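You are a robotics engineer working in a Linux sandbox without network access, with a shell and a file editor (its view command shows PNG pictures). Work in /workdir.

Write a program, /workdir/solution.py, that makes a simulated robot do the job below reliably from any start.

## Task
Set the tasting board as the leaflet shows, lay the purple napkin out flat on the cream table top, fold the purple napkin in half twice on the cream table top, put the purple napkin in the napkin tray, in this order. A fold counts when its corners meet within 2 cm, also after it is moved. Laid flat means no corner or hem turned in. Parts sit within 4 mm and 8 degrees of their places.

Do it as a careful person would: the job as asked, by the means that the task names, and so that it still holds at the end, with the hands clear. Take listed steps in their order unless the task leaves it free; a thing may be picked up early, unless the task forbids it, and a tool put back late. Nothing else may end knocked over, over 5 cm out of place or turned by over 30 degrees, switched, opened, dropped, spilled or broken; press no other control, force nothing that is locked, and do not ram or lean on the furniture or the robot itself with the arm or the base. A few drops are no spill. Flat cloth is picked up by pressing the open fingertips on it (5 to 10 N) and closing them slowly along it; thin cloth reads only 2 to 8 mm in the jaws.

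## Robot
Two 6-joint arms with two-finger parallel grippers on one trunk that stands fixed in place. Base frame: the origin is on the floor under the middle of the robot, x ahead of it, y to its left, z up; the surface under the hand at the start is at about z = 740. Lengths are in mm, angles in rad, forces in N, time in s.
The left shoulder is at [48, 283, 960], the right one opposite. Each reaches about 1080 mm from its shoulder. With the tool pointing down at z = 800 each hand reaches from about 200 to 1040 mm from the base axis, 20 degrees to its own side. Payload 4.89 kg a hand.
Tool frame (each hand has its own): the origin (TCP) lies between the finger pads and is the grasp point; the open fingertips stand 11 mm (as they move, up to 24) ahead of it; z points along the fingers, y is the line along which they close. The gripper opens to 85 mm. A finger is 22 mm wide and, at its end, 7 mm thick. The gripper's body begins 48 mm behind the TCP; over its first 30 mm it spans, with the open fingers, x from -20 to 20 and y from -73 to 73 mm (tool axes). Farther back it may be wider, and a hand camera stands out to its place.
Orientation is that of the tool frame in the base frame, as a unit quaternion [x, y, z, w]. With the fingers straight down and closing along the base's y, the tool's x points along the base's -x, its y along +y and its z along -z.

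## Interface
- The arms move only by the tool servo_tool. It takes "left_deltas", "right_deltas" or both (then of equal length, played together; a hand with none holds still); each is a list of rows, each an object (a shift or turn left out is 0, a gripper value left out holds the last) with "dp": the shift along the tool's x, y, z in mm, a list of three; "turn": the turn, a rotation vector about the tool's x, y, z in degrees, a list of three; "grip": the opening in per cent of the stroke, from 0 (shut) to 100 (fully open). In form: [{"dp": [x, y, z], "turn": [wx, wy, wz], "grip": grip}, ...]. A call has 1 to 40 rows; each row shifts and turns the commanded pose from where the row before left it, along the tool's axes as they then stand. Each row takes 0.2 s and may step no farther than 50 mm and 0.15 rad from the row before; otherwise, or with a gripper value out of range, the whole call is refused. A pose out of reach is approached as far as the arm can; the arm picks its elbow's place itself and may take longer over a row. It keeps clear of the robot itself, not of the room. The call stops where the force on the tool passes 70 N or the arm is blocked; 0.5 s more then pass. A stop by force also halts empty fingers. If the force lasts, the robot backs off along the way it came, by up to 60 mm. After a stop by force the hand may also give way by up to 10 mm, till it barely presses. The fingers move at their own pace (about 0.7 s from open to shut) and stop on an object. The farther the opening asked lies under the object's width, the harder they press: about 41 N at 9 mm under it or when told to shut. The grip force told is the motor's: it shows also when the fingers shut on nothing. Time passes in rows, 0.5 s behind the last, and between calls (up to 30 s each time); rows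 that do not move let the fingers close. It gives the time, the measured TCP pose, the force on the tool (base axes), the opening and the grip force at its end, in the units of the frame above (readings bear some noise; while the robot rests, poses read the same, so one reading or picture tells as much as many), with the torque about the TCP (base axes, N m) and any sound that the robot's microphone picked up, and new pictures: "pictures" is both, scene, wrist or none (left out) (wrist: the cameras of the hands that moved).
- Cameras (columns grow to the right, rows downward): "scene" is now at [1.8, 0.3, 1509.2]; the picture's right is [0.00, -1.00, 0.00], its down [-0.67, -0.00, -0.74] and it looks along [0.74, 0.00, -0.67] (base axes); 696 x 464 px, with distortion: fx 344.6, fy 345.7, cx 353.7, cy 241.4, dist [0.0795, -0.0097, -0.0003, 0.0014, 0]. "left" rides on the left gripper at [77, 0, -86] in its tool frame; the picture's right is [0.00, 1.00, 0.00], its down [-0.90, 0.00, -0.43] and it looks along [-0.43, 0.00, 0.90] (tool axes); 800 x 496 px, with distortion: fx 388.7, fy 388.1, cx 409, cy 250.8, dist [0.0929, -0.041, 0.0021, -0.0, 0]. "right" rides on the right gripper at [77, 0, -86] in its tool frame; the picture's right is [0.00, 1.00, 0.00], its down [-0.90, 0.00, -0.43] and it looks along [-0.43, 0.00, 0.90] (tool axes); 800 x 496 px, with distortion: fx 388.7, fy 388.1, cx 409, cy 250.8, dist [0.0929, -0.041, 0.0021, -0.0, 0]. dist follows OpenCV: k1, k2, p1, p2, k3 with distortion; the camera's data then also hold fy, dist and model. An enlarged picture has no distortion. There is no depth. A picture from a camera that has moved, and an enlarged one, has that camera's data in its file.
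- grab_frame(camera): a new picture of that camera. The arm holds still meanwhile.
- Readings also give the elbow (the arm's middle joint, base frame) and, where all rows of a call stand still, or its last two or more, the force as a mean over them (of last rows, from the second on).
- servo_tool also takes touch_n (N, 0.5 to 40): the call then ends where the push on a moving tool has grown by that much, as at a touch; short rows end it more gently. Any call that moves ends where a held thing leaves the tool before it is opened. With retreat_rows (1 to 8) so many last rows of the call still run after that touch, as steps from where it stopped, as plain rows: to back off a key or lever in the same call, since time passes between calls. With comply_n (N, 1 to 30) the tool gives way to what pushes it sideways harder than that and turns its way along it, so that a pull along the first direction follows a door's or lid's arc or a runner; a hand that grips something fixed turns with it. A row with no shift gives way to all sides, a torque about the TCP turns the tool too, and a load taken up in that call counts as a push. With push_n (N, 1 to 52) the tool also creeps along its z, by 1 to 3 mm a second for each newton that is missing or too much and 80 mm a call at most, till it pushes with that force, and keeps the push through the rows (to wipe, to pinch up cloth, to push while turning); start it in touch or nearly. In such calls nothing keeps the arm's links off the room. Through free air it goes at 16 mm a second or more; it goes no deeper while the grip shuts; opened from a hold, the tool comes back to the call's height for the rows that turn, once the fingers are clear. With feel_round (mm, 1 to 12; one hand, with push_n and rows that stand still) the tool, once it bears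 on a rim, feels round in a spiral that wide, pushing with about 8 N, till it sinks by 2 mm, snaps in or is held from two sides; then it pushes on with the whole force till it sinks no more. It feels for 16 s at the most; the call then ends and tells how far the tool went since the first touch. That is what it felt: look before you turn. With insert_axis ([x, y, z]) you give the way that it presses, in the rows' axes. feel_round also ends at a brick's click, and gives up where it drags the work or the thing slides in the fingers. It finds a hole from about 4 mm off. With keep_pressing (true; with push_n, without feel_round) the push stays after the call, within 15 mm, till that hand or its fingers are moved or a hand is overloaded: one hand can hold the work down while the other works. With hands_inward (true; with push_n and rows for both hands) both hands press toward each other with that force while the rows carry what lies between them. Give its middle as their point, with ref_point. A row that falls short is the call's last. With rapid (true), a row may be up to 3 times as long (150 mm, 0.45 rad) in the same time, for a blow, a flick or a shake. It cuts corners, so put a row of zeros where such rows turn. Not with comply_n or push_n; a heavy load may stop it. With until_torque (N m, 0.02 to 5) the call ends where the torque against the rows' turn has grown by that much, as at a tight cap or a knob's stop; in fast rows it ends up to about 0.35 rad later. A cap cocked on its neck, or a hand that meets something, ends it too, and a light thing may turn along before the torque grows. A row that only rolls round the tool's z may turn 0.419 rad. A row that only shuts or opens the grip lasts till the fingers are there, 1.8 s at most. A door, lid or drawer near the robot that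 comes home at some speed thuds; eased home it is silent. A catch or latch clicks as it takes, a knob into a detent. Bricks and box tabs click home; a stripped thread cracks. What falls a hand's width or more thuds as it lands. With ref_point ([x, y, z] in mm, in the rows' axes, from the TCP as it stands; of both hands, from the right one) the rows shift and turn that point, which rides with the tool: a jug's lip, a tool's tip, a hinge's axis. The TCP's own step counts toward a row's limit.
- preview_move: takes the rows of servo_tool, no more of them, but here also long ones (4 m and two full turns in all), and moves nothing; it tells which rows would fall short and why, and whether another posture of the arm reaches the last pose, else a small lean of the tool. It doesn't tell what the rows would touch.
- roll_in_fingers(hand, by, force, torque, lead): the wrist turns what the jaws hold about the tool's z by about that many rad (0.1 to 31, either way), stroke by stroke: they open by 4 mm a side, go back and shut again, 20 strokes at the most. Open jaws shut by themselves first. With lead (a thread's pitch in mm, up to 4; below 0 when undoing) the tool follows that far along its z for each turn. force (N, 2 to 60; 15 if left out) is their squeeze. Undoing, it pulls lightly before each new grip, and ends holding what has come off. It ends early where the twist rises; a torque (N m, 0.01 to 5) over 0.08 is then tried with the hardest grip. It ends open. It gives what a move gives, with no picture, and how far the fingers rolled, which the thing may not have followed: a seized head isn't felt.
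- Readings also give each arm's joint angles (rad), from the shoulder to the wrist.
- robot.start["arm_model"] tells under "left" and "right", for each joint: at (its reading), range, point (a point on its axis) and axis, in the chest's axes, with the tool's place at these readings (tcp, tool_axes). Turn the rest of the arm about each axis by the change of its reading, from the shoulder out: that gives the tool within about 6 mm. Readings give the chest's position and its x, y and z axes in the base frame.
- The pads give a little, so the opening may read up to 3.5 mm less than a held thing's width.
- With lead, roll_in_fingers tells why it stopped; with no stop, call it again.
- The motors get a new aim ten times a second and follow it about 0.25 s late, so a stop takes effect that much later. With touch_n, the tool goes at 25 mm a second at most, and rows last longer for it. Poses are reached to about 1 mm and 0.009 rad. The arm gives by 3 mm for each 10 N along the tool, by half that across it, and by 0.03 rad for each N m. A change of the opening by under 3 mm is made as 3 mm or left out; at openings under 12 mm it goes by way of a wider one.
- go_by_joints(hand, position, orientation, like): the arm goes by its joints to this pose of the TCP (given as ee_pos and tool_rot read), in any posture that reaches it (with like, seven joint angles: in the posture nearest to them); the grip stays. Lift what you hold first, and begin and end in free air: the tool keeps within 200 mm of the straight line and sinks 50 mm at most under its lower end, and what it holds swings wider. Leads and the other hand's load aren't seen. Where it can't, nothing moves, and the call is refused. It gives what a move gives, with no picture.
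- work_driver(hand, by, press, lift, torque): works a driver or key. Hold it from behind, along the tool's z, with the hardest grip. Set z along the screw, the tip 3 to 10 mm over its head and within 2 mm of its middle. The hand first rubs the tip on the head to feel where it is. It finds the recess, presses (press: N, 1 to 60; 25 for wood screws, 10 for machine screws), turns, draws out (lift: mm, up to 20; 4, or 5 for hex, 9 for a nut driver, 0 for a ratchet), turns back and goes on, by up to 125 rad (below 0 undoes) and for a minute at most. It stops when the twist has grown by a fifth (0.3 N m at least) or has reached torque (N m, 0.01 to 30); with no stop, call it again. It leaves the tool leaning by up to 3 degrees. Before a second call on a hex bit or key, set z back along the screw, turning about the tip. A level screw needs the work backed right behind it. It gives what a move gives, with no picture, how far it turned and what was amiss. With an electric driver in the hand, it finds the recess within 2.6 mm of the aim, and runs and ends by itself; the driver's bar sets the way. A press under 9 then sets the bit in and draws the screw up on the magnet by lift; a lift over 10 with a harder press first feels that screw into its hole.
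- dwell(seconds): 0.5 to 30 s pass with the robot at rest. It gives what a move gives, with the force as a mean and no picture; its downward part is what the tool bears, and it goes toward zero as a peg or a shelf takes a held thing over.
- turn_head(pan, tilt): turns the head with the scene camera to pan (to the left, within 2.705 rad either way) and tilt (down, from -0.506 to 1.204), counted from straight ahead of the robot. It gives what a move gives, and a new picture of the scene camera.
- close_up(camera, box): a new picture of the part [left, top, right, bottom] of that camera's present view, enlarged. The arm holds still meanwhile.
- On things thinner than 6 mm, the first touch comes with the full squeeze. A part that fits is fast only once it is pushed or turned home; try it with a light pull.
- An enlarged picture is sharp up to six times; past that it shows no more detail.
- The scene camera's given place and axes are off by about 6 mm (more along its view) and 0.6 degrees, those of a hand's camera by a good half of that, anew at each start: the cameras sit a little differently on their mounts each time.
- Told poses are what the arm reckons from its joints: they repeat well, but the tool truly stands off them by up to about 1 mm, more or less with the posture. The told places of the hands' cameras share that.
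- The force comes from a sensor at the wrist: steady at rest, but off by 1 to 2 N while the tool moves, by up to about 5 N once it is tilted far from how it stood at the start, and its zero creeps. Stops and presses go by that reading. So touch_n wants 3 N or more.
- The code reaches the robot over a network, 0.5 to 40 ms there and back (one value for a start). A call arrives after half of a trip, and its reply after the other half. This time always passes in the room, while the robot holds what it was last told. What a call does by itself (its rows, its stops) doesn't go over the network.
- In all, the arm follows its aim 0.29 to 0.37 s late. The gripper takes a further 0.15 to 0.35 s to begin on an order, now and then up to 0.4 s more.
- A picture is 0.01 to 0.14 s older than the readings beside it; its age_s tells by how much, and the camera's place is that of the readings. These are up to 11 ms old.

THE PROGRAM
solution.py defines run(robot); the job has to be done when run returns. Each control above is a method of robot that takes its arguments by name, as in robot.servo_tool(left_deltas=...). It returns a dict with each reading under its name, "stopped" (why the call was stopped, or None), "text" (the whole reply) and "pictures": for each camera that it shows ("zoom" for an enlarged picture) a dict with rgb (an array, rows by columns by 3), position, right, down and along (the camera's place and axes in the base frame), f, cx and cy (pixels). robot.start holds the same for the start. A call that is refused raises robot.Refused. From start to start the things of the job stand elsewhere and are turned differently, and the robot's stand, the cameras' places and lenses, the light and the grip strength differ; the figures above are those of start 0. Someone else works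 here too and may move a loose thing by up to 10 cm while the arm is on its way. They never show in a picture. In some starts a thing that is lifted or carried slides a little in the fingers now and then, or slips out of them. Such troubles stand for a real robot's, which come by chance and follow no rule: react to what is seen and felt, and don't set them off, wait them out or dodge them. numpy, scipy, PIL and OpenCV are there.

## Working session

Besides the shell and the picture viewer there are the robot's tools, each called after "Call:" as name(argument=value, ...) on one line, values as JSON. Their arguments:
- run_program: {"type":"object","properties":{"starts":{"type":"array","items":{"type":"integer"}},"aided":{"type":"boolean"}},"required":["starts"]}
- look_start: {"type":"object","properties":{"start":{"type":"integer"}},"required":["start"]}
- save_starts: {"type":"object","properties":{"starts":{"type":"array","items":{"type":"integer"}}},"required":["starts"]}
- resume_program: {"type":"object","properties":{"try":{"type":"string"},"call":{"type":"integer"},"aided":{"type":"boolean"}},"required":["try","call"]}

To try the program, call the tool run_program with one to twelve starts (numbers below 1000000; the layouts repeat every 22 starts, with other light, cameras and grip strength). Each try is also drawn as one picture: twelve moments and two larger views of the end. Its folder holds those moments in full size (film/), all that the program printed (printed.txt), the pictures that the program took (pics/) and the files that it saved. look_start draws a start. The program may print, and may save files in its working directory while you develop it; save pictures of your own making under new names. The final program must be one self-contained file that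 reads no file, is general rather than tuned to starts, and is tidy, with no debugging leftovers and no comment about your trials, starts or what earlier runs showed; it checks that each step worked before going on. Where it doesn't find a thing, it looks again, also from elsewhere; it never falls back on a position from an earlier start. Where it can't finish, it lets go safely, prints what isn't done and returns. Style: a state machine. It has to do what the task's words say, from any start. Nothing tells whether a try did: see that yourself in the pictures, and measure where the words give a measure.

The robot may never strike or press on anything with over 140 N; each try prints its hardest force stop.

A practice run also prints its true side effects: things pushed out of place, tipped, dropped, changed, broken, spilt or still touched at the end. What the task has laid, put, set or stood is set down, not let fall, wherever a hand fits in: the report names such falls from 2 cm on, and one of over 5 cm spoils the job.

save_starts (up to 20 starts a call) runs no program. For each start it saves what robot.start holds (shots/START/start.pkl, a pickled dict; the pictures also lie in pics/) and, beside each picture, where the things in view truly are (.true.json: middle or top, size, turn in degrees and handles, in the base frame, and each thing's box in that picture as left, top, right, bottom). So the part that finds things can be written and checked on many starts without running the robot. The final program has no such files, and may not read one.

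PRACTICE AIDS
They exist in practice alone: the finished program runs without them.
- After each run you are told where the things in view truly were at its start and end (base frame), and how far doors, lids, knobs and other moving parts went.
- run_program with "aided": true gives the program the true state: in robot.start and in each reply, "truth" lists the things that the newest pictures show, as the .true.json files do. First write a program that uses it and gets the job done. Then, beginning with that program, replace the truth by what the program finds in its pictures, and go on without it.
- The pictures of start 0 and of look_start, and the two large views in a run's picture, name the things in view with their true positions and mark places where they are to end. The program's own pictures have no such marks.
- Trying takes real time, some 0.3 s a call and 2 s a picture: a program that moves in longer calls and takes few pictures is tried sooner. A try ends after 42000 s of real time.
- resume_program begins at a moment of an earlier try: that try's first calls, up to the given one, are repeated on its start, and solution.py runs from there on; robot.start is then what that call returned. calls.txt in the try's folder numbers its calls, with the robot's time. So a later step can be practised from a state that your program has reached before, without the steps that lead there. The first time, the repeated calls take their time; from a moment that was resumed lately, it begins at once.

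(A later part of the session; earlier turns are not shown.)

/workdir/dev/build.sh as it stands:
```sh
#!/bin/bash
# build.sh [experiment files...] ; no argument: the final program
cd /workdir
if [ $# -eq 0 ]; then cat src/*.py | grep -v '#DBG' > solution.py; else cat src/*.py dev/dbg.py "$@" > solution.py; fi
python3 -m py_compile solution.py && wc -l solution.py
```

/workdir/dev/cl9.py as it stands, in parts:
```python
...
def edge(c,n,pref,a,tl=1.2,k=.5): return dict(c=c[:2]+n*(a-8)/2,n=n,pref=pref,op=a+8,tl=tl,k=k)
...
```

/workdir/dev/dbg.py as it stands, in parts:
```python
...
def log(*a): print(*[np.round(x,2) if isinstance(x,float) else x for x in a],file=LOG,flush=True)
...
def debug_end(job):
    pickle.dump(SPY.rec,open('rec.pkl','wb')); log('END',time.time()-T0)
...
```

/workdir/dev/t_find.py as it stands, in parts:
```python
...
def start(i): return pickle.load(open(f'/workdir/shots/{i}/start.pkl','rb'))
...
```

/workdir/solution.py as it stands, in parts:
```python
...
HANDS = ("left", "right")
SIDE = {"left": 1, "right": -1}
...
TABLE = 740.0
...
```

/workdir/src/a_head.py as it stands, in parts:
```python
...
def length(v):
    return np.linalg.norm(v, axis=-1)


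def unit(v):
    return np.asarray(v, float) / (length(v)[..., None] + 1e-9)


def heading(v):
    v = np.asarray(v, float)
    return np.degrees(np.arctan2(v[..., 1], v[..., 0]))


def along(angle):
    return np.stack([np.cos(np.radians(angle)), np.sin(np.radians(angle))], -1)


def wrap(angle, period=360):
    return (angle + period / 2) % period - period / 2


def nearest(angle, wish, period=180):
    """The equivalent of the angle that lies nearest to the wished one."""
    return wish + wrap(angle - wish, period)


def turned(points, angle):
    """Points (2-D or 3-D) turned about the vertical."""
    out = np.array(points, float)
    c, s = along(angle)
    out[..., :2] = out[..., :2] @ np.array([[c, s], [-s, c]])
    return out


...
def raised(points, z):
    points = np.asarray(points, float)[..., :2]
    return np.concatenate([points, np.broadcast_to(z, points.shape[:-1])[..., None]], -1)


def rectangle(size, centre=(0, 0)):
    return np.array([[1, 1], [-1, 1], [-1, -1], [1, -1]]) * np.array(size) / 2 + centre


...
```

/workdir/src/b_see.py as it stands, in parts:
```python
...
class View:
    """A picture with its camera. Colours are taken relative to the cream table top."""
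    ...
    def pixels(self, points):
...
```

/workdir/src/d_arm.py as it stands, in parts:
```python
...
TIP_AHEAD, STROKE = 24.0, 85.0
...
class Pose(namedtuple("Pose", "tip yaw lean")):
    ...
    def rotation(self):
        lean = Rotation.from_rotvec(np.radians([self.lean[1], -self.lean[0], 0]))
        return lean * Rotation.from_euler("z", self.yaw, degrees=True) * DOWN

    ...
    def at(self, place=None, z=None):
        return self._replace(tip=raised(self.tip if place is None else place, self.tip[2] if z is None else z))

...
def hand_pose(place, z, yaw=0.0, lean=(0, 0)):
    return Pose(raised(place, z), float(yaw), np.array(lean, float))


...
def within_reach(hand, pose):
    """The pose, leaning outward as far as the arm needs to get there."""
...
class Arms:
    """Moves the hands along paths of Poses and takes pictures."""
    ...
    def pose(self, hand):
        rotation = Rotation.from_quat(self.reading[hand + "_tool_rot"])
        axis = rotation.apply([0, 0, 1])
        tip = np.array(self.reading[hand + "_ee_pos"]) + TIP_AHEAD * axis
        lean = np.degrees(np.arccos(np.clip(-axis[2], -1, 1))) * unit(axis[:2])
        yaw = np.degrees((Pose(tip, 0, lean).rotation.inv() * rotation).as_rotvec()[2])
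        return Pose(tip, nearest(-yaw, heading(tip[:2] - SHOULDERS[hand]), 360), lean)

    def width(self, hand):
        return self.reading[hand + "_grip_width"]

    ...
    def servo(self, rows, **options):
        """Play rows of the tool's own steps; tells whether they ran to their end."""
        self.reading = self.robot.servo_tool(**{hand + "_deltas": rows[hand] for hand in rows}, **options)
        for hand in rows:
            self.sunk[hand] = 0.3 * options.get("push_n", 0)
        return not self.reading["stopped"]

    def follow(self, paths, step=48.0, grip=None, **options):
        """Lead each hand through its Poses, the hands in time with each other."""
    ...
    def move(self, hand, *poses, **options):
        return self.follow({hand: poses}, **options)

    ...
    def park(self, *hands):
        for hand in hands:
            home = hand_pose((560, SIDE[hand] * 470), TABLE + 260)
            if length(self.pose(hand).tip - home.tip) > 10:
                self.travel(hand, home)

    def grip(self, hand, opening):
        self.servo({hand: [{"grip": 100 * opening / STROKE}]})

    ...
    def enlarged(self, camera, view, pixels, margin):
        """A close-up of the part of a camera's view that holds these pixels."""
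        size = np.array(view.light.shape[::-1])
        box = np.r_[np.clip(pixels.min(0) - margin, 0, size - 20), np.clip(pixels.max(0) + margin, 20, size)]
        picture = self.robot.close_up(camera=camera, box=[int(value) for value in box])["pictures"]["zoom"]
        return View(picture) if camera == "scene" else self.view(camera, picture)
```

```bash
cd /workdir; cat > src/g_cloth.py <<'E'


# ------------------------------------------------------------------ handling cloth

Spot = namedtuple("Spot", "edge inward wish")     # a point of the cloth's edge, the way into the cloth, a handy yaw


def closing_along(direction, wish):
    """The yaw, near the wished one, at which the fingers close along a direction."""
    return nearest(heading(direction) - 90, wish)


class Fingers:
    """What the fingertips do with cloth. Where spots are given for both hands, they work together."""

    BEYOND = 8.0                          # the outer finger stands this far beyond the edge it takes up

    def __init__(self, arms):
        self.arms = arms

    def come_down(self, poses, openings):
        self.arms.servo({hand: [{"grip": 100 * openings[hand] / STROKE}] for hand in poses})
        return self.arms.follow({hand: [pose.at(z=TABLE + 60), pose] for hand, pose in poses.items()})

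    def rub(self, strokes, push):
        """Press the fingertips down and lead them through strokes, each a shift, a turn and an opening."""
        rows = {}
        for hand, steps in strokes.items():
            to_tool, rows[hand], yaw = self.arms.pose(hand).rotation.inv(), [], 0.0
            for i, (shift, turn, opening) in enumerate(steps):
                x, y, _ = to_tool.apply(raised(turned(np.zeros(2) + shift, -yaw), 0))
                rows[hand].append({"dp": [x + 0.02 * (-1) ** i, y, 0], "turn": [0, 0, -turn],
                                   "grip": 100 * opening / STROKE})
                yaw += turn
        return self.arms.servo(rows, **({"push_n": push} if push else {}))

    def rise(self, hands, *heights, step=20):
        poses = {hand: self.arms.pose(hand) for hand in hands}
        return self.arms.follow({hand: [poses[hand].at(z=TABLE + z) for z in heights] for hand in hands}, step=step)

    def pinch(self, spots, depth, tilt, push=14):
        """Sweep the edge against the finger that stands on the cloth, and lift it a little."""
        opening = depth + self.BEYOND
        poses = {hand: hand_pose(spot.edge + spot.inward * (depth - self.BEYOND) / 2, TABLE + 7,
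                                 closing_along(spot.inward, spot.wish), tilt * spot.inward)
                 for hand, spot in spots.items()}
        self.come_down(poses, dict.fromkeys(spots, opening))
        widths = np.r_[[opening] * 3, np.linspace(opening, 13, 5)[1:], [0] * 4]
        if not self.rub({hand: [(spot.inward * (before - after) / 2, 0, after) for before, after in zip(widths, widths[1:])]
                         for hand, spot in spots.items()}, push):
            self.rub({hand: [(0, 0, 0)] * 5 for hand in spots}, push)
        for hand in spots:
            if self.arms.width(hand) > 7:
                self.arms.move(hand, self.arms.pose(hand).at(z=TABLE + 2), grip=15)
                self.arms.grip(hand, 0)
        self.rise(spots, 5, 22, step=10)
        return self.holding(spots)

    def holding(self, hands):
        return all(1.1 < self.arms.width(hand) < 9 for hand in hands)

    def release(self, ways, push=4, opening=34):
        """Open each hand along its way while the other finger stays where it is."""
        widths = np.r_[[0] * (3 if push else 1), np.linspace(14, opening, 4), opening]
        self.rub({hand: [(way * (after - before) / 2, 0, after) for before, after in zip(widths, widths[1:])]
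                  for hand, way in ways.items()}, push)
        self.rise(ways, 22, 70)

    def smooth(self, spots, depth=45, tilt=1.0, push=6):
        """Hold the cloth with one finger and wipe the other out over its edge."""
        self.come_down({hand: hand_pose(spot.edge + spot.inward * depth, TABLE + 10,
                                        closing_along(spot.inward, spot.wish), -tilt * spot.inward)
                        for hand, spot in spots.items()}, dict.fromkeys(spots, 0))
        widths = np.r_[[0] * 4, np.linspace(14, depth + 5, 5), [depth + 5] * 2]
        self.rub({hand: [(spot.inward * (before - after) / 2, 0, after) for before, after in zip(widths, widths[1:])]
                  for hand, spot in spots.items()}, push)
        self.rise(spots, 18, 70)

    def shove(self, hand, pose, shift, turn):
        """Slide and turn the cloth on the table under the spread fingertips."""
        self.come_down({hand: pose.at(z=TABLE + 16)}, {hand: 70})
        count = int(max(length(shift) / 12, abs(turn) / 7)) + 1
        self.rub({hand: [(0, 0, 70)] * 4 + [(shift / count, turn / count, 70)] * count + [(0, 0, 70)] * 2}, 6)
        self.rise([hand], 18, 70)

    def stretch(self, most):
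        """Draw the hands apart until the cloth between them is taut; gives their distance."""
        poses = {hand: self.arms.pose(hand) for hand in HANDS}
        left, right = (poses[hand].tip for hand in HANDS)
        self.arms.follow({hand: [poses[hand].at((left + right) / 2 + SIDE[hand] * unit(left - right) * most / 2)]
                          for hand in HANDS}, step=3, touch_n=3)
        return length(self.arms.pose("left").tip - self.arms.pose("right").tip)
E
cat > dev/xc.py <<'E'

# ---- cloth experiments with truth
def I(a): return np.round(a).astype(int).tolist()
STARTS={263.6:17,339.2:39,291.4:61,347.2:83,275.3:105,287.9:127,340.2:149,324.9:171,350.2:193,360.0:215}
class X:
    def __init__(s,robot,table):
        s.a=Arms(robot); s.f=Fingers(s.a); f=round(robot.start['pictures']['scene']['f'],1)
        k=list(STARTS).index(f) if f in STARTS else -1
        s.V=table[k%len(table)]; log('VAR',f,s.V); print(*s.V.values(),end=': '); s.last=robot.start
    def truth(s,name): return [t for t in SPY.truth.get(name,[])][-1]
    def nap(s,tag,hands=None):
        if hands: s.a.servo({h:[{}] for h in hands},pictures='wrist')
        t=s.truth('purple napkin'); log('   NAP',tag,I(t['own_corners']),t['lies_open'],t['top_z']); s.open=t['lies_open']; s.top=t['top_z']; return np.array(t['own_corners'])
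    def tip(s,h): return s.a.pose(h).tip
    def look(s,c,tag,z=260,h='left'):
        o=[x for x in HANDS if x!=h][0]
        s.a.follow({h:[within_reach(h,hand_pose(c,TABLE+z))],o:[hand_pose((560,SIDE[o]*420),TABLE+260)]},grip=85)
        return s.nap(tag,[h])
    def zoom(s,h,p,half=50):
        v=View(s.a.reading['pictures'][h]); s.a.enlarged(h,v,v.pixels(raised(rectangle((2*half,2*half),p[:2]),743)),0)
    def spread(s,my,x0=630):
        a,f=s.a,s.f; yaw={}
        for h,i in(('right',2),('left',3)):
            for k in range(4):
                C=s.nap(''); d=unit(np.array(s.truth('purple napkin')['centre'][:2])-C[i,:2])
                ok=f.pinch({h:Spot(C[i,:2],d,heading(d)-SIDE[h]*90)},32,1.2); e=s.nap('first',[h])[i]-s.tip(h)
                if ok and length(e)<30: yaw[h]=a.pose(h).yaw+wrap(-SIDE[h]*45-heading(d)); break
                f.rise([h],6); f.release({h:-d},0); s.nap('again',[h])
            else: return False
        P=lambda h,x,w,z:within_reach(h,hand_pose((x,my+SIDE[h]*w),z,yaw[h]))
        a.follow({h:[a.pose(h).at(z=TABLE+95),P(h,780,115,1040),P(h,880,115,1040)] for h in HANDS},step=35)
        w=f.stretch(280)/2-3; log('STRETCH',2*w+6)
        a.follow({h:[P(h,975,w,1035)] for h in HANDS},step=12); SPY.dwell(seconds=1.5)
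        a.follow({h:[P(h,x,w,z) for x,z in [(975,1020),(875,985),(685,810),(x0+23,775),(x0+18,746),(x0,745)]] for h in HANDS},step=20); s.nap('laid',HANDS)
        f.release({h:-along(-SIDE[h]*45) for h in HANDS}); return True
    def arc(s,spots,aim,d,z1,H=.45,tag=''):
        """flat fold along d; aim(C) gives the tip targets"""
        a=s.a; P0={h:a.pose(h) for h in spots}; turn={h:2*wrap(heading(d)-heading(sp.inward)) for h,sp in spots.items()}
        C=s.nap(tag+' up',list(spots))
        for way in([(.08,.3),(.25,.8),(.45,1),(.62,.85),(.74,.62)],[(.88,.3),(.97,.1),(1,0)]):
            T=aim(C); path={}
            for h in spots:
                D=length(T[h]-P0[h].tip[:2])
                path[h]=[within_reach(h,hand_pose(P0[h].tip[:2]+(T[h]-P0[h].tip[:2])*u,z1+v*H*D,P0[h].yaw+turn[h]*u)) for u,v in way]
            a.follow(path,step=16); C=s.nap(tag+' over',list(spots))
        log('AIM',tag,*[I(s.tip(h)) for h in spots])
        return {h:along(heading(sp.inward)+turn[h]) for h,sp in spots.items()}
def errs(C,pairs): return [round(float(length(C[i,:2]-C[j,:2]))) for i,j in pairs]
def diam(C): return max(errs(C,combinations(range(4),2)))
def stack(C,n,wish):
    m=C[:,:2].mean(0); al=(C[:,:2]-m)@n; return Spot(m+n*al.min(),n,wish),min(np.ptp(al),25)
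def run(robot):
    try: experiment(robot)
    except Exception: log(traceback.format_exc()); print(traceback.format_exc()[-600:])
    debug_end(None)
E
cat > dev/x2.py <<'E'
def experiment(robot):
    keys='a H rp tl f2 st'.split()
    T=[dict(zip(keys,r)) for r in [(28,.45,0,1,'two',0),(28,.45,4,1,'two',1),(28,.38,0,.3,'two',1),(24,.45,0,2,'two',0),(28,.45,0,1,0,0),(28,.38,4,.3,0,1),(24,.45,4,2,35,0),(28,.45,0,.3,35,1),(28,.38,0,2,65,0),(32,.45,4,1,65,1),(28,.45,0,1,'two',1)]]
    x=X(robot,T); a,f,V=x.a,x.f,x.V; my=45; L=24
    if not x.spread(my): return
    C=x.nap('released',HANDS); e0=errs(C,((1,2),(2,3),(3,0)))
    f.smooth({'left':Spot(C[3,:2],unit(C[1]-C[3])[:2],-135),'right':Spot(C[2,:2],unit(C[0]-C[2])[:2],135)},50,V['tl'])
    C=x.look((730,my+10),'flat'); print('flat',e0,x.open,errs(C,((1,2),(2,3),(3,0))),end=' ')
    if x.open<.88: return
    for k in range(3):
        sp={'left':Spot(C[0,:2],unit(C[2]-C[0])[:2],-45),'right':Spot(C[1,:2],unit(C[3]-C[1])[:2],45)}
        if f.pinch(sp,V['a']+3*k,1.2): break
        f.rise(HANDS,6); f.release({h:-q.inward for h,q in sp.items()},0); C=x.nap('again',HANDS)
    else: return
    d=unit((C[2]+C[3]-C[0]-C[1])[:2]); u=turned(d,-90)
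    def aim(C):
        m=(C[2,:2]+C[3,:2])/2-d*L*.707; u=unit((C[3]-C[2])[:2]); return {h:m+SIDE[h]*u*(145-L*.707) for h in HANDS}
    out=x.arc(sp,aim,d,TABLE+6,V['H'],'fold1'); f.release(out,V['rp'],26)
    C=x.nap('f1 released',HANDS); print('f1',I(C[0]-C[3]),I(C[1]-C[2]),end=' ')
    f.smooth({'left':Spot(C[3,:2],-out['left'],-135),'right':Spot(C[2,:2],-out['right'],135)},50,V['tl']); x.nap('ironed',HANDS)
    C=x.look((680,my),'fold1',200); print('ir',I(C[0]-C[3]),I(C[1]-C[2]),end=' '); x.zoom('left',C[0]); x.zoom('left',C[1])
    if max(errs(C,((0,3),(1,2))))>45: return
    ends=lambda C:(unit((C[1]+C[2]-C[0]-C[3])[:2]))
    if V['f2']=='two':
        d=ends(C); c=C[:,:2].mean(0)+turned(d,90)*66
        f.shove('left',hand_pose(c,0,closing_along(d,0)),np.array([748,my])-c,wrap(180-heading(d)))
        C=x.look((730,my),'turned'); print('tn',I(C[0]-C[3]),I(C[1]-C[2]),end=' ')
    for k in range(3):
        d=ends(C); u=turned(d,90); m=C[[0,3],:2].mean(0); h='left'
        if V['f2'] in('two',0): q,extra=stack(C[[0,3]],unit(d+u),-45 if V['f2'] else -90+45); off=u*0
        else: q,extra=stack(C[[0,3]],d,0); off=u*V['f2']; q=q._replace(edge=q.edge+off)
        sp={'left':q}
        if V['f2']=='two': q2,_=stack(C[[0,3]],d,90); sp['right']=q2._replace(edge=q2.edge+u*126)
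        ok=f.pinch(sp,V['a']+4+extra,1.8); C2=x.nap('p2',list(sp)); log('P2',[a.width(h) for h in sp],I(C2[[0,3]]-x.tip('left')))
        if ok and (V['f2'] not in('two',0) or C2[[0,3],2].min()>750): break
        f.rise(sp,6); f.release({h:-q.inward for h,q in sp.items()},0); C=x.nap('again',list(sp))
    else: return
    def aim(C):
        m=C[1:3,:2].mean(0); T={'left':m+(unit(u-d)*L if V['f2'] in('two',0) else off-d*L)}
        if V['f2']=='two': T['right']=m+u*126-d*L
        return T
    out=x.arc(sp,aim,d,TABLE+9,V['H'],'fold2'); f.release(out,V['rp'],26)
    C=x.nap('f2 released',list(sp)); print('f2',I(C-C.mean(0)),end=' ')
    if 'right' in sp: a.park('right')
    n=unit(u-d); f.smooth({'left':Spot(C[1:3,:2].mean(0),n,a.pose('left').yaw)},55,V['tl'])
    C=x.look(C.mean(0)[:2]+n*50,'fold2',170); print('ir',I(C-C.mean(0)),diam(C),end=' '); x.zoom('left',C.mean(0))
    if diam(C)>45: return
    tc=np.array(x.truth('napkin tray')['centre' if 'centre' in x.truth('napkin tray') else 'top'][:2]); ty=x.truth('napkin tray')['yaw']; h='left'
    q,extra=stack(C,n,-45); ok=f.pinch({h:q},34+extra,2.5); C=x.nap('p4',[h]); log('P4',a.width(h),I(C-x.tip(h)))
    if a.width(h)<1.2: return
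    out0=heading(-n)+180*V['st']; e=nearest(ty+45,out0,90); d=along(e); y=a.pose(h).yaw+wrap(e-out0); S=185
    P=lambda p,z,y:within_reach(h,hand_pose(p,z,y))
    a.move(h,P(x.tip(h)[:2]+n*90,740+S+50,a.pose(h).yaw),P(tc-d*100,740+S+50,y),step=15); SPY.dwell(seconds=1); x.nap('stow hung',[h])
    a.move(h,*[P(tc+d*s,z,y) for s,z in[(-100,745+S+10),(-55,745+S-18),(55,795),(78,754)]],step=15); x.nap('stow held',[h])
    f.release({h:d},V['rp'],26); C=x.nap('stow released',[h]); print('st',I(C-C.mean(0)),end=' ')
    f.smooth({h:Spot(tc+d*102,-d,y)},52,V['tl'])
    C=x.look(tc,'stow',170); print('ir',I(C-C.mean(0)),diam(C),I((C.mean(0)[:2]-tc)@np.array([d,turned(d,90)]).T)); x.zoom('left',C.mean(0))
E
dev/build.sh dev/xc.py dev/x2.py
```

```text
1369 solution.py
```

```bash
cd /workdir; ls; wc -l src/*.py dev/*.py; cat dev/build.sh; cat dev/x2.py; cat dev/xc.py
```

```text
__pycache__
dev
pics
runs
shots
solution.py
src
start0
   107 src/a_head.py
   177 src/b_see.py
   175 src/c_find.py
   172 src/d_arm.py
    56 src/e_plan.py
   403 src/f_job.py
    92 src/g_cloth.py
    31 src/z_run.py
    43 dev/base0.py
    78 dev/base1.py
    60 dev/cl1.py
    81 dev/cl2.py
    36 dev/cl3.py
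    90 dev/cl4.py
    84 dev/cl5.py
    99 dev/cl6.py
   126 dev/cl7.py
   138 dev/cl8.py
   145 dev/cl9.py
    23 dev/colstat.py
    44 dev/dbg.py
    22 dev/geo.py
    24 dev/layouts.py
    33 dev/room.py
    33 dev/runs.py
    12 dev/sheet.py
     4 dev/sub.py
    32 dev/t_close.py
    28 dev/t_find.py
    21 dev/t_fing.py
    14 dev/t_fing2.py
    16 dev/t_heap.py
    13 dev/t_mask.py
    38 dev/t_mount.py
    20 dev/t_survey.py
    47 dev/x1.py
    57 dev/x2.py
    55 dev/xc.py
  2729 total
#!/bin/bash
# build.sh [experiment files...] ; no argument: the final program
cd /workdir
if [ $# -eq 0 ]; then cat src/*.py | grep -v '#DBG' > solution.py; else cat src/*.py dev/dbg.py "$@" > solution.py; fi
python3 -m py_compile solution.py && wc -l solution.py
def experiment(robot):
    keys='a H rp tl f2 st'.split()
    T=[dict(zip(keys,r)) for r in [(28,.45,0,1,'two',0),(28,.45,4,1,'two',1),(28,.38,0,.3,'two',1),(24,.45,0,2,'two',0),(28,.45,0,1,0,0),(28,.38,4,.3,0,1),(24,.45,4,2,35,0),(28,.45,0,.3,35,1),(28,.38,0,2,65,0),(32,.45,4,1,65,1),(28,.45,0,1,'two',1)]]
    x=X(robot,T); a,f,V=x.a,x.f,x.V; my=45; L=24
    if not x.spread(my): return
    C=x.nap('released',HANDS); e0=errs(C,((1,2),(2,3),(3,0)))
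    f.smooth({'left':Spot(C[3,:2],unit(C[1]-C[3])[:2],-135),'right':Spot(C[2,:2],unit(C[0]-C[2])[:2],135)},50,V['tl'])
    C=x.look((730,my+10),'flat'); print('flat',e0,x.open,errs(C,((1,2),(2,3),(3,0))),end=' ')
    if x.open<.88: return
    for k in range(3):
        sp={'left':Spot(C[0,:2],unit(C[2]-C[0])[:2],-45),'right':Spot(C[1,:2],unit(C[3]-C[1])[:2],45)}
        if f.pinch(sp,V['a']+3*k,1.2): break
        f.rise(HANDS,6); f.release({h:-q.inward for h,q in sp.items()},0); C=x.nap('again',HANDS)
    else: return
    d=unit((C[2]+C[3]-C[0]-C[1])[:2]); u=turned(d,-90)
    def aim(C):
        m=(C[2,:2]+C[3,:2])/2-d*L*.707; u=unit((C[3]-C[2])[:2]); return {h:m+SIDE[h]*u*(145-L*.707) for h in HANDS}
    out=x.arc(sp,aim,d,TABLE+6,V['H'],'fold1'); f.release(out,V['rp'],26)
    C=x.nap('f1 released',HANDS); print('f1',I(C[0]-C[3]),I(C[1]-C[2]),end=' ')
    f.smooth({'left':Spot(C[3,:2],-out['left'],-135),'right':Spot(C[2,:2],-out['right'],135)},50,V['tl']); x.nap('ironed',HANDS)
    C=x.look((680,my),'fold1',200); print('ir',I(C[0]-C[3]),I(C[1]-C[2]),end=' '); x.zoom('left',C[0]); x.zoom('left',C[1])
    if max(errs(C,((0,3),(1,2))))>45: return
    ends=lambda C:(unit((C[1]+C[2]-C[0]-C[3])[:2]))
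    if V['f2']=='two':
        d=ends(C); c=C[:,:2].mean(0)+turned(d,90)*66
        f.shove('left',hand_pose(c,0,closing_along(d,0)),np.array([748,my])-c,wrap(180-heading(d)))
        C=x.look((730,my),'turned'); print('tn',I(C[0]-C[3]),I(C[1]-C[2]),end=' ')
    for k in range(3):
        d=ends(C); u=turned(d,90); m=C[[0,3],:2].mean(0); h='left'
        if V['f2'] in('two',0): q,extra=stack(C[[0,3]],unit(d+u),-45 if V['f2'] else -90+45); off=u*0
        else: q,extra=stack(C[[0,3]],d,0); off=u*V['f2']; q=q._replace(edge=q.edge+off)
        sp={'left':q}
        if V['f2']=='two': q2,_=stack(C[[0,3]],d,90); sp['right']=q2._replace(edge=q2.edge+u*126)
        ok=f.pinch(sp,V['a']+4+extra,1.8); C2=x.nap('p2',list(sp)); log('P2',[a.width(h) for h in sp],I(C2[[0,3]]-x.tip('left')))
        if ok and (V['f2'] not in('two',0) or C2[[0,3],2].min()>750): break
        f.rise(sp,6); f.release({h:-q.inward for h,q in sp.items()},0); C=x.nap('again',list(sp))
    else: return
    def aim(C):
        m=C[1:3,:2].mean(0); T={'left':m+(unit(u-d)*L if V['f2'] in('two',0) else off-d*L)}
        if V['f2']=='two': T['right']=m+u*126-d*L
        return T
    out=x.arc(sp,aim,d,TABLE+9,V['H'],'fold2'); f.release(out,V['rp'],26)
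    C=x.nap('f2 released',list(sp)); print('f2',I(C-C.mean(0)),end=' ')
    if 'right' in sp: a.park('right')
    n=unit(u-d); f.smooth({'left':Spot(C[1:3,:2].mean(0),n,a.pose('left').yaw)},55,V['tl'])
    C=x.look(C.mean(0)[:2]+n*50,'fold2',170); print('ir',I(C-C.mean(0)),diam(C),end=' '); x.zoom('left',C.mean(0))
    if diam(C)>45: return
    tc=np.array(x.truth('napkin tray')['centre' if 'centre' in x.truth('napkin tray') else 'top'][:2]); ty=x.truth('napkin tray')['yaw']; h='left'
    q,extra=stack(C,n,-45); ok=f.pinch({h:q},34+extra,2.5); C=x.nap('p4',[h]); log('P4',a.width(h),I(C-x.tip(h)))
    if a.width(h)<1.2: return
    out0=heading(-n)+180*V['st']; e=nearest(ty+45,out0,90); d=along(e); y=a.pose(h).yaw+wrap(e-out0); S=185
    P=lambda p,z,y:within_reach(h,hand_pose(p,z,y))
    a.move(h,P(x.tip(h)[:2]+n*90,740+S+50,a.pose(h).yaw),P(tc-d*100,740+S+50,y),step=15); SPY.dwell(seconds=1); x.nap('stow hung',[h])
    a.move(h,*[P(tc+d*s,z,y) for s,z in[(-100,745+S+10),(-55,745+S-18),(55,795),(78,754)]],step=15); x.nap('stow held',[h])
    f.release({h:d},V['rp'],26); C=x.nap('stow released',[h]); print('st',I(C-C.mean(0)),end=' ')
    f.smooth({h:Spot(tc+d*102,-d,y)},52,V['tl'])
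    C=x.look(tc,'stow',170); print('ir',I(C-C.mean(0)),diam(C),I((C.mean(0)[:2]-tc)@np.array([d,turned(d,90)]).T)); x.zoom('left',C.mean(0))

# ---- cloth experiments with truth
def I(a): return np.round(a).astype(int).tolist()
STARTS={263.6:17,339.2:39,291.4:61,347.2:83,275.3:105,287.9:127,340.2:149,324.9:171,350.2:193,360.0:215}
class X:
    def __init__(s,robot,table):
        s.a=Arms(robot); s.f=Fingers(s.a); f=round(robot.start['pictures']['scene']['f'],1)
        k=list(STARTS).index(f) if f in STARTS else -1
        s.V=table[k%len(table)]; log('VAR',f,s.V); print(*s.V.values(),end=': '); s.last=robot.start
    def truth(s,name): return [t for t in SPY.truth.get(name,[])][-1]
    def nap(s,tag,hands=None):
        if hands: s.a.servo({h:[{}] for h in hands},pictures='wrist')
        t=s.truth('purple napkin'); log('   NAP',tag,I(t['own_corners']),t['lies_open'],t['top_z']); s.open=t['lies_open']; s.top=t['top_z']; return np.array(t['own_corners'])
    def tip(s,h): return s.a.pose(h).tip
    def look(s,c,tag,z=260,h='left'):
        o=[x for x in HANDS if x!=h][0]
        s.a.follow({h:[within_reach(h,hand_pose(c,TABLE+z))],o:[hand_pose((560,SIDE[o]*420),TABLE+260)]},grip=85)
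        return s.nap(tag,[h])
    def zoom(s,h,p,half=50):
        v=View(s.a.reading['pictures'][h]); s.a.enlarged(h,v,v.pixels(raised(rectangle((2*half,2*half),p[:2]),743)),0)
    def spread(s,my,x0=630):
        a,f=s.a,s.f; yaw={}
        for h,i in(('right',2),('left',3)):
            for k in range(4):
                C=s.nap(''); d=unit(np.array(s.truth('purple napkin')['centre'][:2])-C[i,:2])
                ok=f.pinch({h:Spot(C[i,:2],d,heading(d)-SIDE[h]*90)},32,1.2); e=s.nap('first',[h])[i]-s.tip(h)
                if ok and length(e)<30: yaw[h]=a.pose(h).yaw+wrap(-SIDE[h]*45-heading(d)); break
                f.rise([h],6); f.release({h:-d},0); s.nap('again',[h])
            else: return False
        P=lambda h,x,w,z:within_reach(h,hand_pose((x,my+SIDE[h]*w),z,yaw[h]))
        a.follow({h:[a.pose(h).at(z=TABLE+95),P(h,780,115,1040),P(h,880,115,1040)] for h in HANDS},step=35)
        w=f.stretch(280)/2-3; log('STRETCH',2*w+6)
        a.follow({h:[P(h,975,w,1035)] for h in HANDS},step=12); SPY.dwell(seconds=1.5)
        a.follow({h:[P(h,x,w,z) for x,z in [(975,1020),(875,985),(685,810),(x0+23,775),(x0+18,746),(x0,745)]] for h in HANDS},step=20); s.nap('laid',HANDS)
        f.release({h:-along(-SIDE[h]*45) for h in HANDS}); return True
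    def arc(s,spots,aim,d,z1,H=.45,tag=''):
        """flat fold along d; aim(C) gives the tip targets"""
        a=s.a; P0={h:a.pose(h) for h in spots}; turn={h:2*wrap(heading(d)-heading(sp.inward)) for h,sp in spots.items()}
        C=s.nap(tag+' up',list(spots))
        for way in([(.08,.3),(.25,.8),(.45,1),(.62,.85),(.74,.62)],[(.88,.3),(.97,.1),(1,0)]):
            T=aim(C); path={}
            for h in spots:
                D=length(T[h]-P0[h].tip[:2])
                path[h]=[within_reach(h,hand_pose(P0[h].tip[:2]+(T[h]-P0[h].tip[:2])*u,z1+v*H*D,P0[h].yaw+turn[h]*u)) for u,v in way]
            a.follow(path,step=16); C=s.nap(tag+' over',list(spots))
        log('AIM',tag,*[I(s.tip(h)) for h in spots])
        return {h:along(heading(sp.inward)+turn[h]) for h,sp in spots.items()}
def errs(C,pairs): return [round(float(length(C[i,:2]-C[j,:2]))) for i,j in pairs]
def diam(C): return max(errs(C,combinations(range(4),2)))
def stack(C,n,wish):
    m=C[:,:2].mean(0); al=(C[:,:2]-m)@n; return Spot(m+n*al.min(),n,wish),min(np.ptp(al),25)
def run(robot):
    try: experiment(robot)
    except Exception: log(traceback.format_exc()); print(traceback.format_exc()[-600:])
    debug_end(None)
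```

```bash
cd /workdir; cat src/a_head.py src/d_arm.py src/g_cloth.py
```

```text
"""Set the tasting board, then spread, fold and stow the purple napkin.

Lengths are in mm and angles in degrees. A flat pose is (x, y, yaw) in the base frame.
"""
from collections import Counter, namedtuple
from itertools import combinations, permutations, product

import cv2
import numpy as np
from scipy.spatial.transform import Rotation

HANDS = ("left", "right")
SIDE = {"left": 1, "right": -1}
COLOURS = ("green", "blue", "yellow", "red")
AHEAD, LEFT = np.array([1.0, 0.0]), np.array([0.0, 1.0])

TABLE = 740.0
TABLE_SIZE = (580.0, 1340.0)
BOARD_SIZE, BOARD_TOP, SEAT_DEPTH = (300.0, 90.0), TABLE + 22, 10.0
SEATS = (-112.5, -37.5, 37.5, 112.5)      # along the board, from the left with its slots at the back
WELL_LINE, SLOT_LINE = -12.0, 33.4        # across the board
HOLDER_SIZE, HOLDER_FLOOR = (240.0, 50.0), TABLE + 8
SIGN_SIZE, SIGN_HEIGHT = (40.0, 5.0), 60.0
CUP_RADIUS, CUP_HEIGHT = 24.0, 38.0
TRAY_SIZE, TRAY_FLOOR, TRAY_TOP = (210.0, 210.0), TABLE + 5, TABLE + 20
NAPKIN = 290.0


class Stuck(Exception):
    """A step cannot be done."""


# ------------------------------------------------------------------ plane geometry

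def length(v):
    return np.linalg.norm(v, axis=-1)


def unit(v):
    return np.asarray(v, float) / (length(v)[..., None] + 1e-9)


def heading(v):
    v = np.asarray(v, float)
    return np.degrees(np.arctan2(v[..., 1], v[..., 0]))


def along(angle):
    return np.stack([np.cos(np.radians(angle)), np.sin(np.radians(angle))], -1)


def wrap(angle, period=360):
    return (angle + period / 2) % period - period / 2


def nearest(angle, wish, period=180):
    """The equivalent of the angle that lies nearest to the wished one."""
    return wish + wrap(angle - wish, period)


def turned(points, angle):
    """Points (2-D or 3-D) turned about the vertical."""
    out = np.array(points, float)
    c, s = along(angle)
    out[..., :2] = out[..., :2] @ np.array([[c, s], [-s, c]])
    return out


def placed(points, pose):
    """Points of a thing's own frame in the base frame."""
    out = turned(points, pose[2])
    out[..., :2] += pose[:2]
    return out


def local(points, pose):
    return turned(np.asarray(points, float)[..., :2] - pose[:2], -pose[2])


def raised(points, z):
    points = np.asarray(points, float)[..., :2]
    return np.concatenate([points, np.broadcast_to(z, points.shape[:-1])[..., None]], -1)


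def rectangle(size, centre=(0, 0)):
    return np.array([[1, 1], [-1, 1], [-1, -1], [1, -1]]) * np.array(size) / 2 + centre


def circle(radius, centre=(0, 0)):
    return radius * along(np.arange(0, 360, 15)) + centre


def prism(outline, low, high):
    return np.vstack([raised(outline, low), raised(outline, high)])


def traced(outline, step):
    """Evenly spaced points along a closed outline."""
    ends = np.roll(outline, -1, 0)
    return np.vstack([np.linspace(a, b, int(length(b - a) / step) + 1, endpoint=False)
                      for a, b in zip(outline, ends)])


def gap(points, pose, size):
    """Distance of points from a rectangle; negative inside it."""
    over = np.abs(local(points, pose)) - np.array(size) / 2
    return length(np.maximum(over, 0)) + np.minimum(over.max(-1), 0)


# ------------------------------------------------------------------ the arms

SHOULDERS = {"left": np.array([60.0, 420.0]), "right": np.array([60.0, -420.0])}
SHOULDER_HEIGHT, ARM_LENGTH, WRIST_OFFSET, WRIST_LINK, TOOL_LENGTH = 960.0, 810.0, 134.0, 100.0, 266.0
TIP_AHEAD, STROKE = 24.0, 85.0
FREE_HEIGHT = TABLE + 130                 # fingertips pass over everything at this height
DOWN = Rotation.from_quat([0, 1, 0, 0])
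Block = namedtuple("Block", "pose size radius top")


class Pose(namedtuple("Pose", "tip yaw lean")):
    """A hand: the place of its shut fingertips, its turn, and how its fingers lean from straight down.

    At yaw 0 the fingers close along y and the camera is on the robot's side.
    """

    @property
    def rotation(self):
        lean = Rotation.from_rotvec(np.radians([self.lean[1], -self.lean[0], 0]))
        return lean * Rotation.from_euler("z", self.yaw, degrees=True) * DOWN

    @property
    def axis(self):
        tilt = np.radians(length(self.lean))
        return np.r_[np.sin(tilt) * unit(self.lean), -np.cos(tilt)]

    def at(self, place=None, z=None):
        return self._replace(tip=raised(self.tip if place is None else place, self.tip[2] if z is None else z))

    def toward(self, other, share):
        return Pose(*(a + (b - a) * share for a, b in zip(self, other)))


def hand_pose(place, z, yaw=0.0, lean=(0, 0)):
    return Pose(raised(place, z), float(yaw), np.array(lean, float))


def overreach(hand, pose):
    """By how much a pose lies beyond the arm's reach; negative within it."""
    wrist = pose.tip - TOOL_LENGTH * pose.axis
    out = wrist[:2] - SHOULDERS[hand]
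    span = np.sqrt(max(out @ out - WRIST_OFFSET ** 2, 1.0))
    plane = heading(out) + SIDE[hand] * np.degrees(np.arctan2(WRIST_OFFSET, span))
    link = WRIST_LINK * unit([-pose.axis[2], pose.axis[:2] @ along(plane)])
    return length(np.array([span, wrist[2] - SHOULDER_HEIGHT]) - link) - ARM_LENGTH


def within_reach(hand, pose):
    """The pose, leaning outward as far as the arm needs to get there."""
    outward = unit(pose.tip[:2] - SHOULDERS[hand])
    for tilt in range(0, 46):
        leaning = pose._replace(lean=pose.lean + tilt * outward)
        if overreach(hand, leaning) < -6:
            break
    return leaning


def hand_points(pose, opening):
    """Points on the underside of the fingers, the gripper's body and its camera."""
    half = opening / 2
    tip = 10.5 + 57 * (np.sqrt(1 - ((half - 5) / 57) ** 2) - 0.755)
    rings = ((11, half, tip), (11, half + 8, tip), (11, half + 13, tip - 18), (14, half + 24, tip - 40),
             (20, 0, -48), (20, 37, -48), (20, 73, -48))
    points = [(x * wide, y * out, z) for wide, out, z in rings for x in (-1, 0, 1) for y in (-1, 1)]
    points += [(x, y, -68) for x in (55, 100) for y in (-25, 25)]
    return pose.tip + pose.rotation.apply(np.array(points) - [0, 0, TIP_AHEAD])


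def clearance(points, blocks):
    """Least sideways distance of 3-D points from the blocks that reach up to them."""
    least = np.inf
    for block in blocks:
        low = points[points[:, 2] < block.top + 4]
        if len(low):
            least = min(least, gap(low, block.pose, block.size).min() - block.radius)
    return least


class Arms:
    """Moves the hands along paths of Poses and takes pictures."""

    def __init__(self, robot):
        self.robot, self.reading = robot, robot.start
        self.sunk = dict.fromkeys(HANDS, 0.0)
        self.mount = {hand: np.zeros(3) for hand in HANDS}

    def pose(self, hand):
        rotation = Rotation.from_quat(self.reading[hand + "_tool_rot"])
        axis = rotation.apply([0, 0, 1])
        tip = np.array(self.reading[hand + "_ee_pos"]) + TIP_AHEAD * axis
        lean = np.degrees(np.arccos(np.clip(-axis[2], -1, 1))) * unit(axis[:2])
        yaw = np.degrees((Pose(tip, 0, lean).rotation.inv() * rotation).as_rotvec()[2])
        return Pose(tip, nearest(-yaw, heading(tip[:2] - SHOULDERS[hand]), 360), lean)

    def width(self, hand):
        return self.reading[hand + "_grip_width"]

    def holds(self, hand, least, most):
        return least < self.width(hand) < most and self.reading[hand + "_grasp_force"] > 8

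    def servo(self, rows, **options):
        """Play rows of the tool's own steps; tells whether they ran to their end."""
        self.reading = self.robot.servo_tool(**{hand + "_deltas": rows[hand] for hand in rows}, **options)
        for hand in rows:
            self.sunk[hand] = 0.3 * options.get("push_n", 0)
        return not self.reading["stopped"]

    def follow(self, paths, step=48.0, grip=None, **options):
        """Lead each hand through its Poses, the hands in time with each other."""
        now = {hand: self.pose(hand) for hand in paths}
        now = {hand: pose._replace(tip=pose.tip + self.sunk[hand] * pose.axis) for hand, pose in now.items()}
        rows = {hand: [] for hand in paths}
        for goals in zip(*paths.values()):
            legs = {hand: (now[hand], goal) for hand, goal in zip(paths, goals)}
            turns = {hand: abs(b.yaw - a.yaw) + length(b.lean - a.lean) for hand, (a, b) in legs.items()}
            count = int(max(max(length(b.tip - a.tip) / min(step, 45), turns[hand] / 8)
                            for hand, (a, b) in legs.items())) + 1
            for i, (hand, (a, b)) in product(range(count), legs.items()):
                before, after = now[hand], a.toward(b, (i + 1) / count)
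                shift = after.tip - before.tip - TIP_AHEAD * (after.axis - before.axis)
                rows[hand].append({"dp": before.rotation.inv().apply(shift).tolist(),
                                   "turn": np.degrees((before.rotation.inv() * after.rotation).as_rotvec()).tolist(),
                                   **({} if grip is None else {"grip": 100 * grip / STROKE})})
                now[hand] = after
        total = len(rows[next(iter(rows))])
        return all(self.servo({hand: rows[hand][i:i + 40] for hand in rows}, **options) for i in range(0, total, 40))

    def move(self, hand, *poses, **options):
        return self.follow({hand: poses}, **options)

    def settle(self, hand, pose):
        """Take out what is left of the way to a pose."""
        now = self.pose(hand)
        if length(now.tip - pose.tip) > 1.8 or abs(now.yaw - pose.yaw) + length(now.lean - pose.lean) > 1:
            self.move(hand, pose, step=10)

    def travel(self, hand, goal, height=FREE_HEIGHT, **options):
        """Go up, over and down to a pose."""
        now = self.pose(hand)
        first, last = (pose if pose.tip[2] >= height else within_reach(hand, pose.at(z=height)) for pose in (now, goal))
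        path = [first] * (first is not now) + [last] + [goal] * (last is not goal)
        return self.move(hand, *path, **options)

    def park(self, *hands):
        for hand in hands:
            home = hand_pose((560, SIDE[hand] * 470), TABLE + 260)
            if length(self.pose(hand).tip - home.tip) > 10:
                self.travel(hand, home)

    def grip(self, hand, opening):
        self.servo({hand: [{"grip": 100 * opening / STROKE}]})

    def view(self, hand, picture):
        return View(picture, self.pose(hand).rotation.apply(self.mount[hand]))

    def picture(self, camera):
        if camera == "scene":
            return self.robot.grab_frame(camera=camera)["pictures"][camera]
        self.servo({camera: [{}]}, pictures="wrist")
        return self.reading["pictures"][camera]

    def look(self, hand):
        return self.view(hand, self.picture(hand))

    def enlarged(self, camera, view, pixels, margin):
        """A close-up of the part of a camera's view that holds these pixels."""
        size = np.array(view.light.shape[::-1])
        box = np.r_[np.clip(pixels.min(0) - margin, 0, size - 20), np.clip(pixels.max(0) + margin, 20, size)]
        picture = self.robot.close_up(camera=camera, box=[int(value) for value in box])["pictures"]["zoom"]
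        return View(picture) if camera == "scene" else self.view(camera, picture)


# ------------------------------------------------------------------ handling cloth

Spot = namedtuple("Spot", "edge inward wish")     # a point of the cloth's edge, the way into the cloth, a handy yaw


def closing_along(direction, wish):
    """The yaw, near the wished one, at which the fingers close along a direction."""
    return nearest(heading(direction) - 90, wish)


class Fingers:
    """What the fingertips do with cloth. Where spots are given for both hands, they work together."""

    BEYOND = 8.0                          # the outer finger stands this far beyond the edge it takes up

    def __init__(self, arms):
        self.arms = arms

    def come_down(self, poses, openings):
        self.arms.servo({hand: [{"grip": 100 * openings[hand] / STROKE}] for hand in poses})
        return self.arms.follow({hand: [pose.at(z=TABLE + 60), pose] for hand, pose in poses.items()})

    def rub(self, strokes, push):
        """Press the fingertips down and lead them through strokes, each a shift, a turn and an opening."""
        rows = {}
        for hand, steps in strokes.items():
            to_tool, rows[hand], yaw = self.arms.pose(hand).rotation.inv(), [], 0.0
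            for i, (shift, turn, opening) in enumerate(steps):
                x, y, _ = to_tool.apply(raised(turned(np.zeros(2) + shift, -yaw), 0))
                rows[hand].append({"dp": [x + 0.02 * (-1) ** i, y, 0], "turn": [0, 0, -turn],
                                   "grip": 100 * opening / STROKE})
                yaw += turn
        return self.arms.servo(rows, **({"push_n": push} if push else {}))

    def rise(self, hands, *heights, step=20):
        poses = {hand: self.arms.pose(hand) for hand in hands}
        return self.arms.follow({hand: [poses[hand].at(z=TABLE + z) for z in heights] for hand in hands}, step=step)

    def pinch(self, spots, depth, tilt, push=14):
        """Sweep the edge against the finger that stands on the cloth, and lift it a little."""
        opening = depth + self.BEYOND
        poses = {hand: hand_pose(spot.edge + spot.inward * (depth - self.BEYOND) / 2, TABLE + 7,
                                 closing_along(spot.inward, spot.wish), tilt * spot.inward)
                 for hand, spot in spots.items()}
        self.come_down(poses, dict.fromkeys(spots, opening))
        widths = np.r_[[opening] * 3, np.linspace(opening, 13, 5)[1:], [0] * 4]
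        if not self.rub({hand: [(spot.inward * (before - after) / 2, 0, after) for before, after in zip(widths, widths[1:])]
                         for hand, spot in spots.items()}, push):
            self.rub({hand: [(0, 0, 0)] * 5 for hand in spots}, push)
        for hand in spots:
            if self.arms.width(hand) > 7:
                self.arms.move(hand, self.arms.pose(hand).at(z=TABLE + 2), grip=15)
                self.arms.grip(hand, 0)
        self.rise(spots, 5, 22, step=10)
        return self.holding(spots)

    def holding(self, hands):
        return all(1.1 < self.arms.width(hand) < 9 for hand in hands)

    def release(self, ways, push=4, opening=34):
        """Open each hand along its way while the other finger stays where it is."""
        widths = np.r_[[0] * (3 if push else 1), np.linspace(14, opening, 4), opening]
        self.rub({hand: [(way * (after - before) / 2, 0, after) for before, after in zip(widths, widths[1:])]
                  for hand, way in ways.items()}, push)
        self.rise(ways, 22, 70)

    def smooth(self, spots, depth=45, tilt=1.0, push=6):
        """Hold the cloth with one finger and wipe the other out over its edge."""
        self.come_down({hand: hand_pose(spot.edge + spot.inward * depth, TABLE + 10,
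                                        closing_along(spot.inward, spot.wish), -tilt * spot.inward)
                        for hand, spot in spots.items()}, dict.fromkeys(spots, 0))
        widths = np.r_[[0] * 4, np.linspace(14, depth + 5, 5), [depth + 5] * 2]
        self.rub({hand: [(spot.inward * (before - after) / 2, 0, after) for before, after in zip(widths, widths[1:])]
                  for hand, spot in spots.items()}, push)
        self.rise(spots, 18, 70)

    def shove(self, hand, pose, shift, turn):
        """Slide and turn the cloth on the table under the spread fingertips."""
        self.come_down({hand: pose.at(z=TABLE + 16)}, {hand: 70})
        count = int(max(length(shift) / 12, abs(turn) / 7)) + 1
        self.rub({hand: [(0, 0, 70)] * 4 + [(shift / count, turn / count, 70)] * count + [(0, 0, 70)] * 2}, 6)
        self.rise([hand], 18, 70)

    def stretch(self, most):
        """Draw the hands apart until the cloth between them is taut; gives their distance."""
        poses = {hand: self.arms.pose(hand) for hand in HANDS}
        left, right = (poses[hand].tip for hand in HANDS)
        self.arms.follow({hand: [poses[hand].at((left + right) / 2 + SIDE[hand] * unit(left - right) * most / 2)]
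                          for hand in HANDS}, step=3, touch_n=3)
        return length(self.arms.pose("left").tip - self.arms.pose("right").tip)
```

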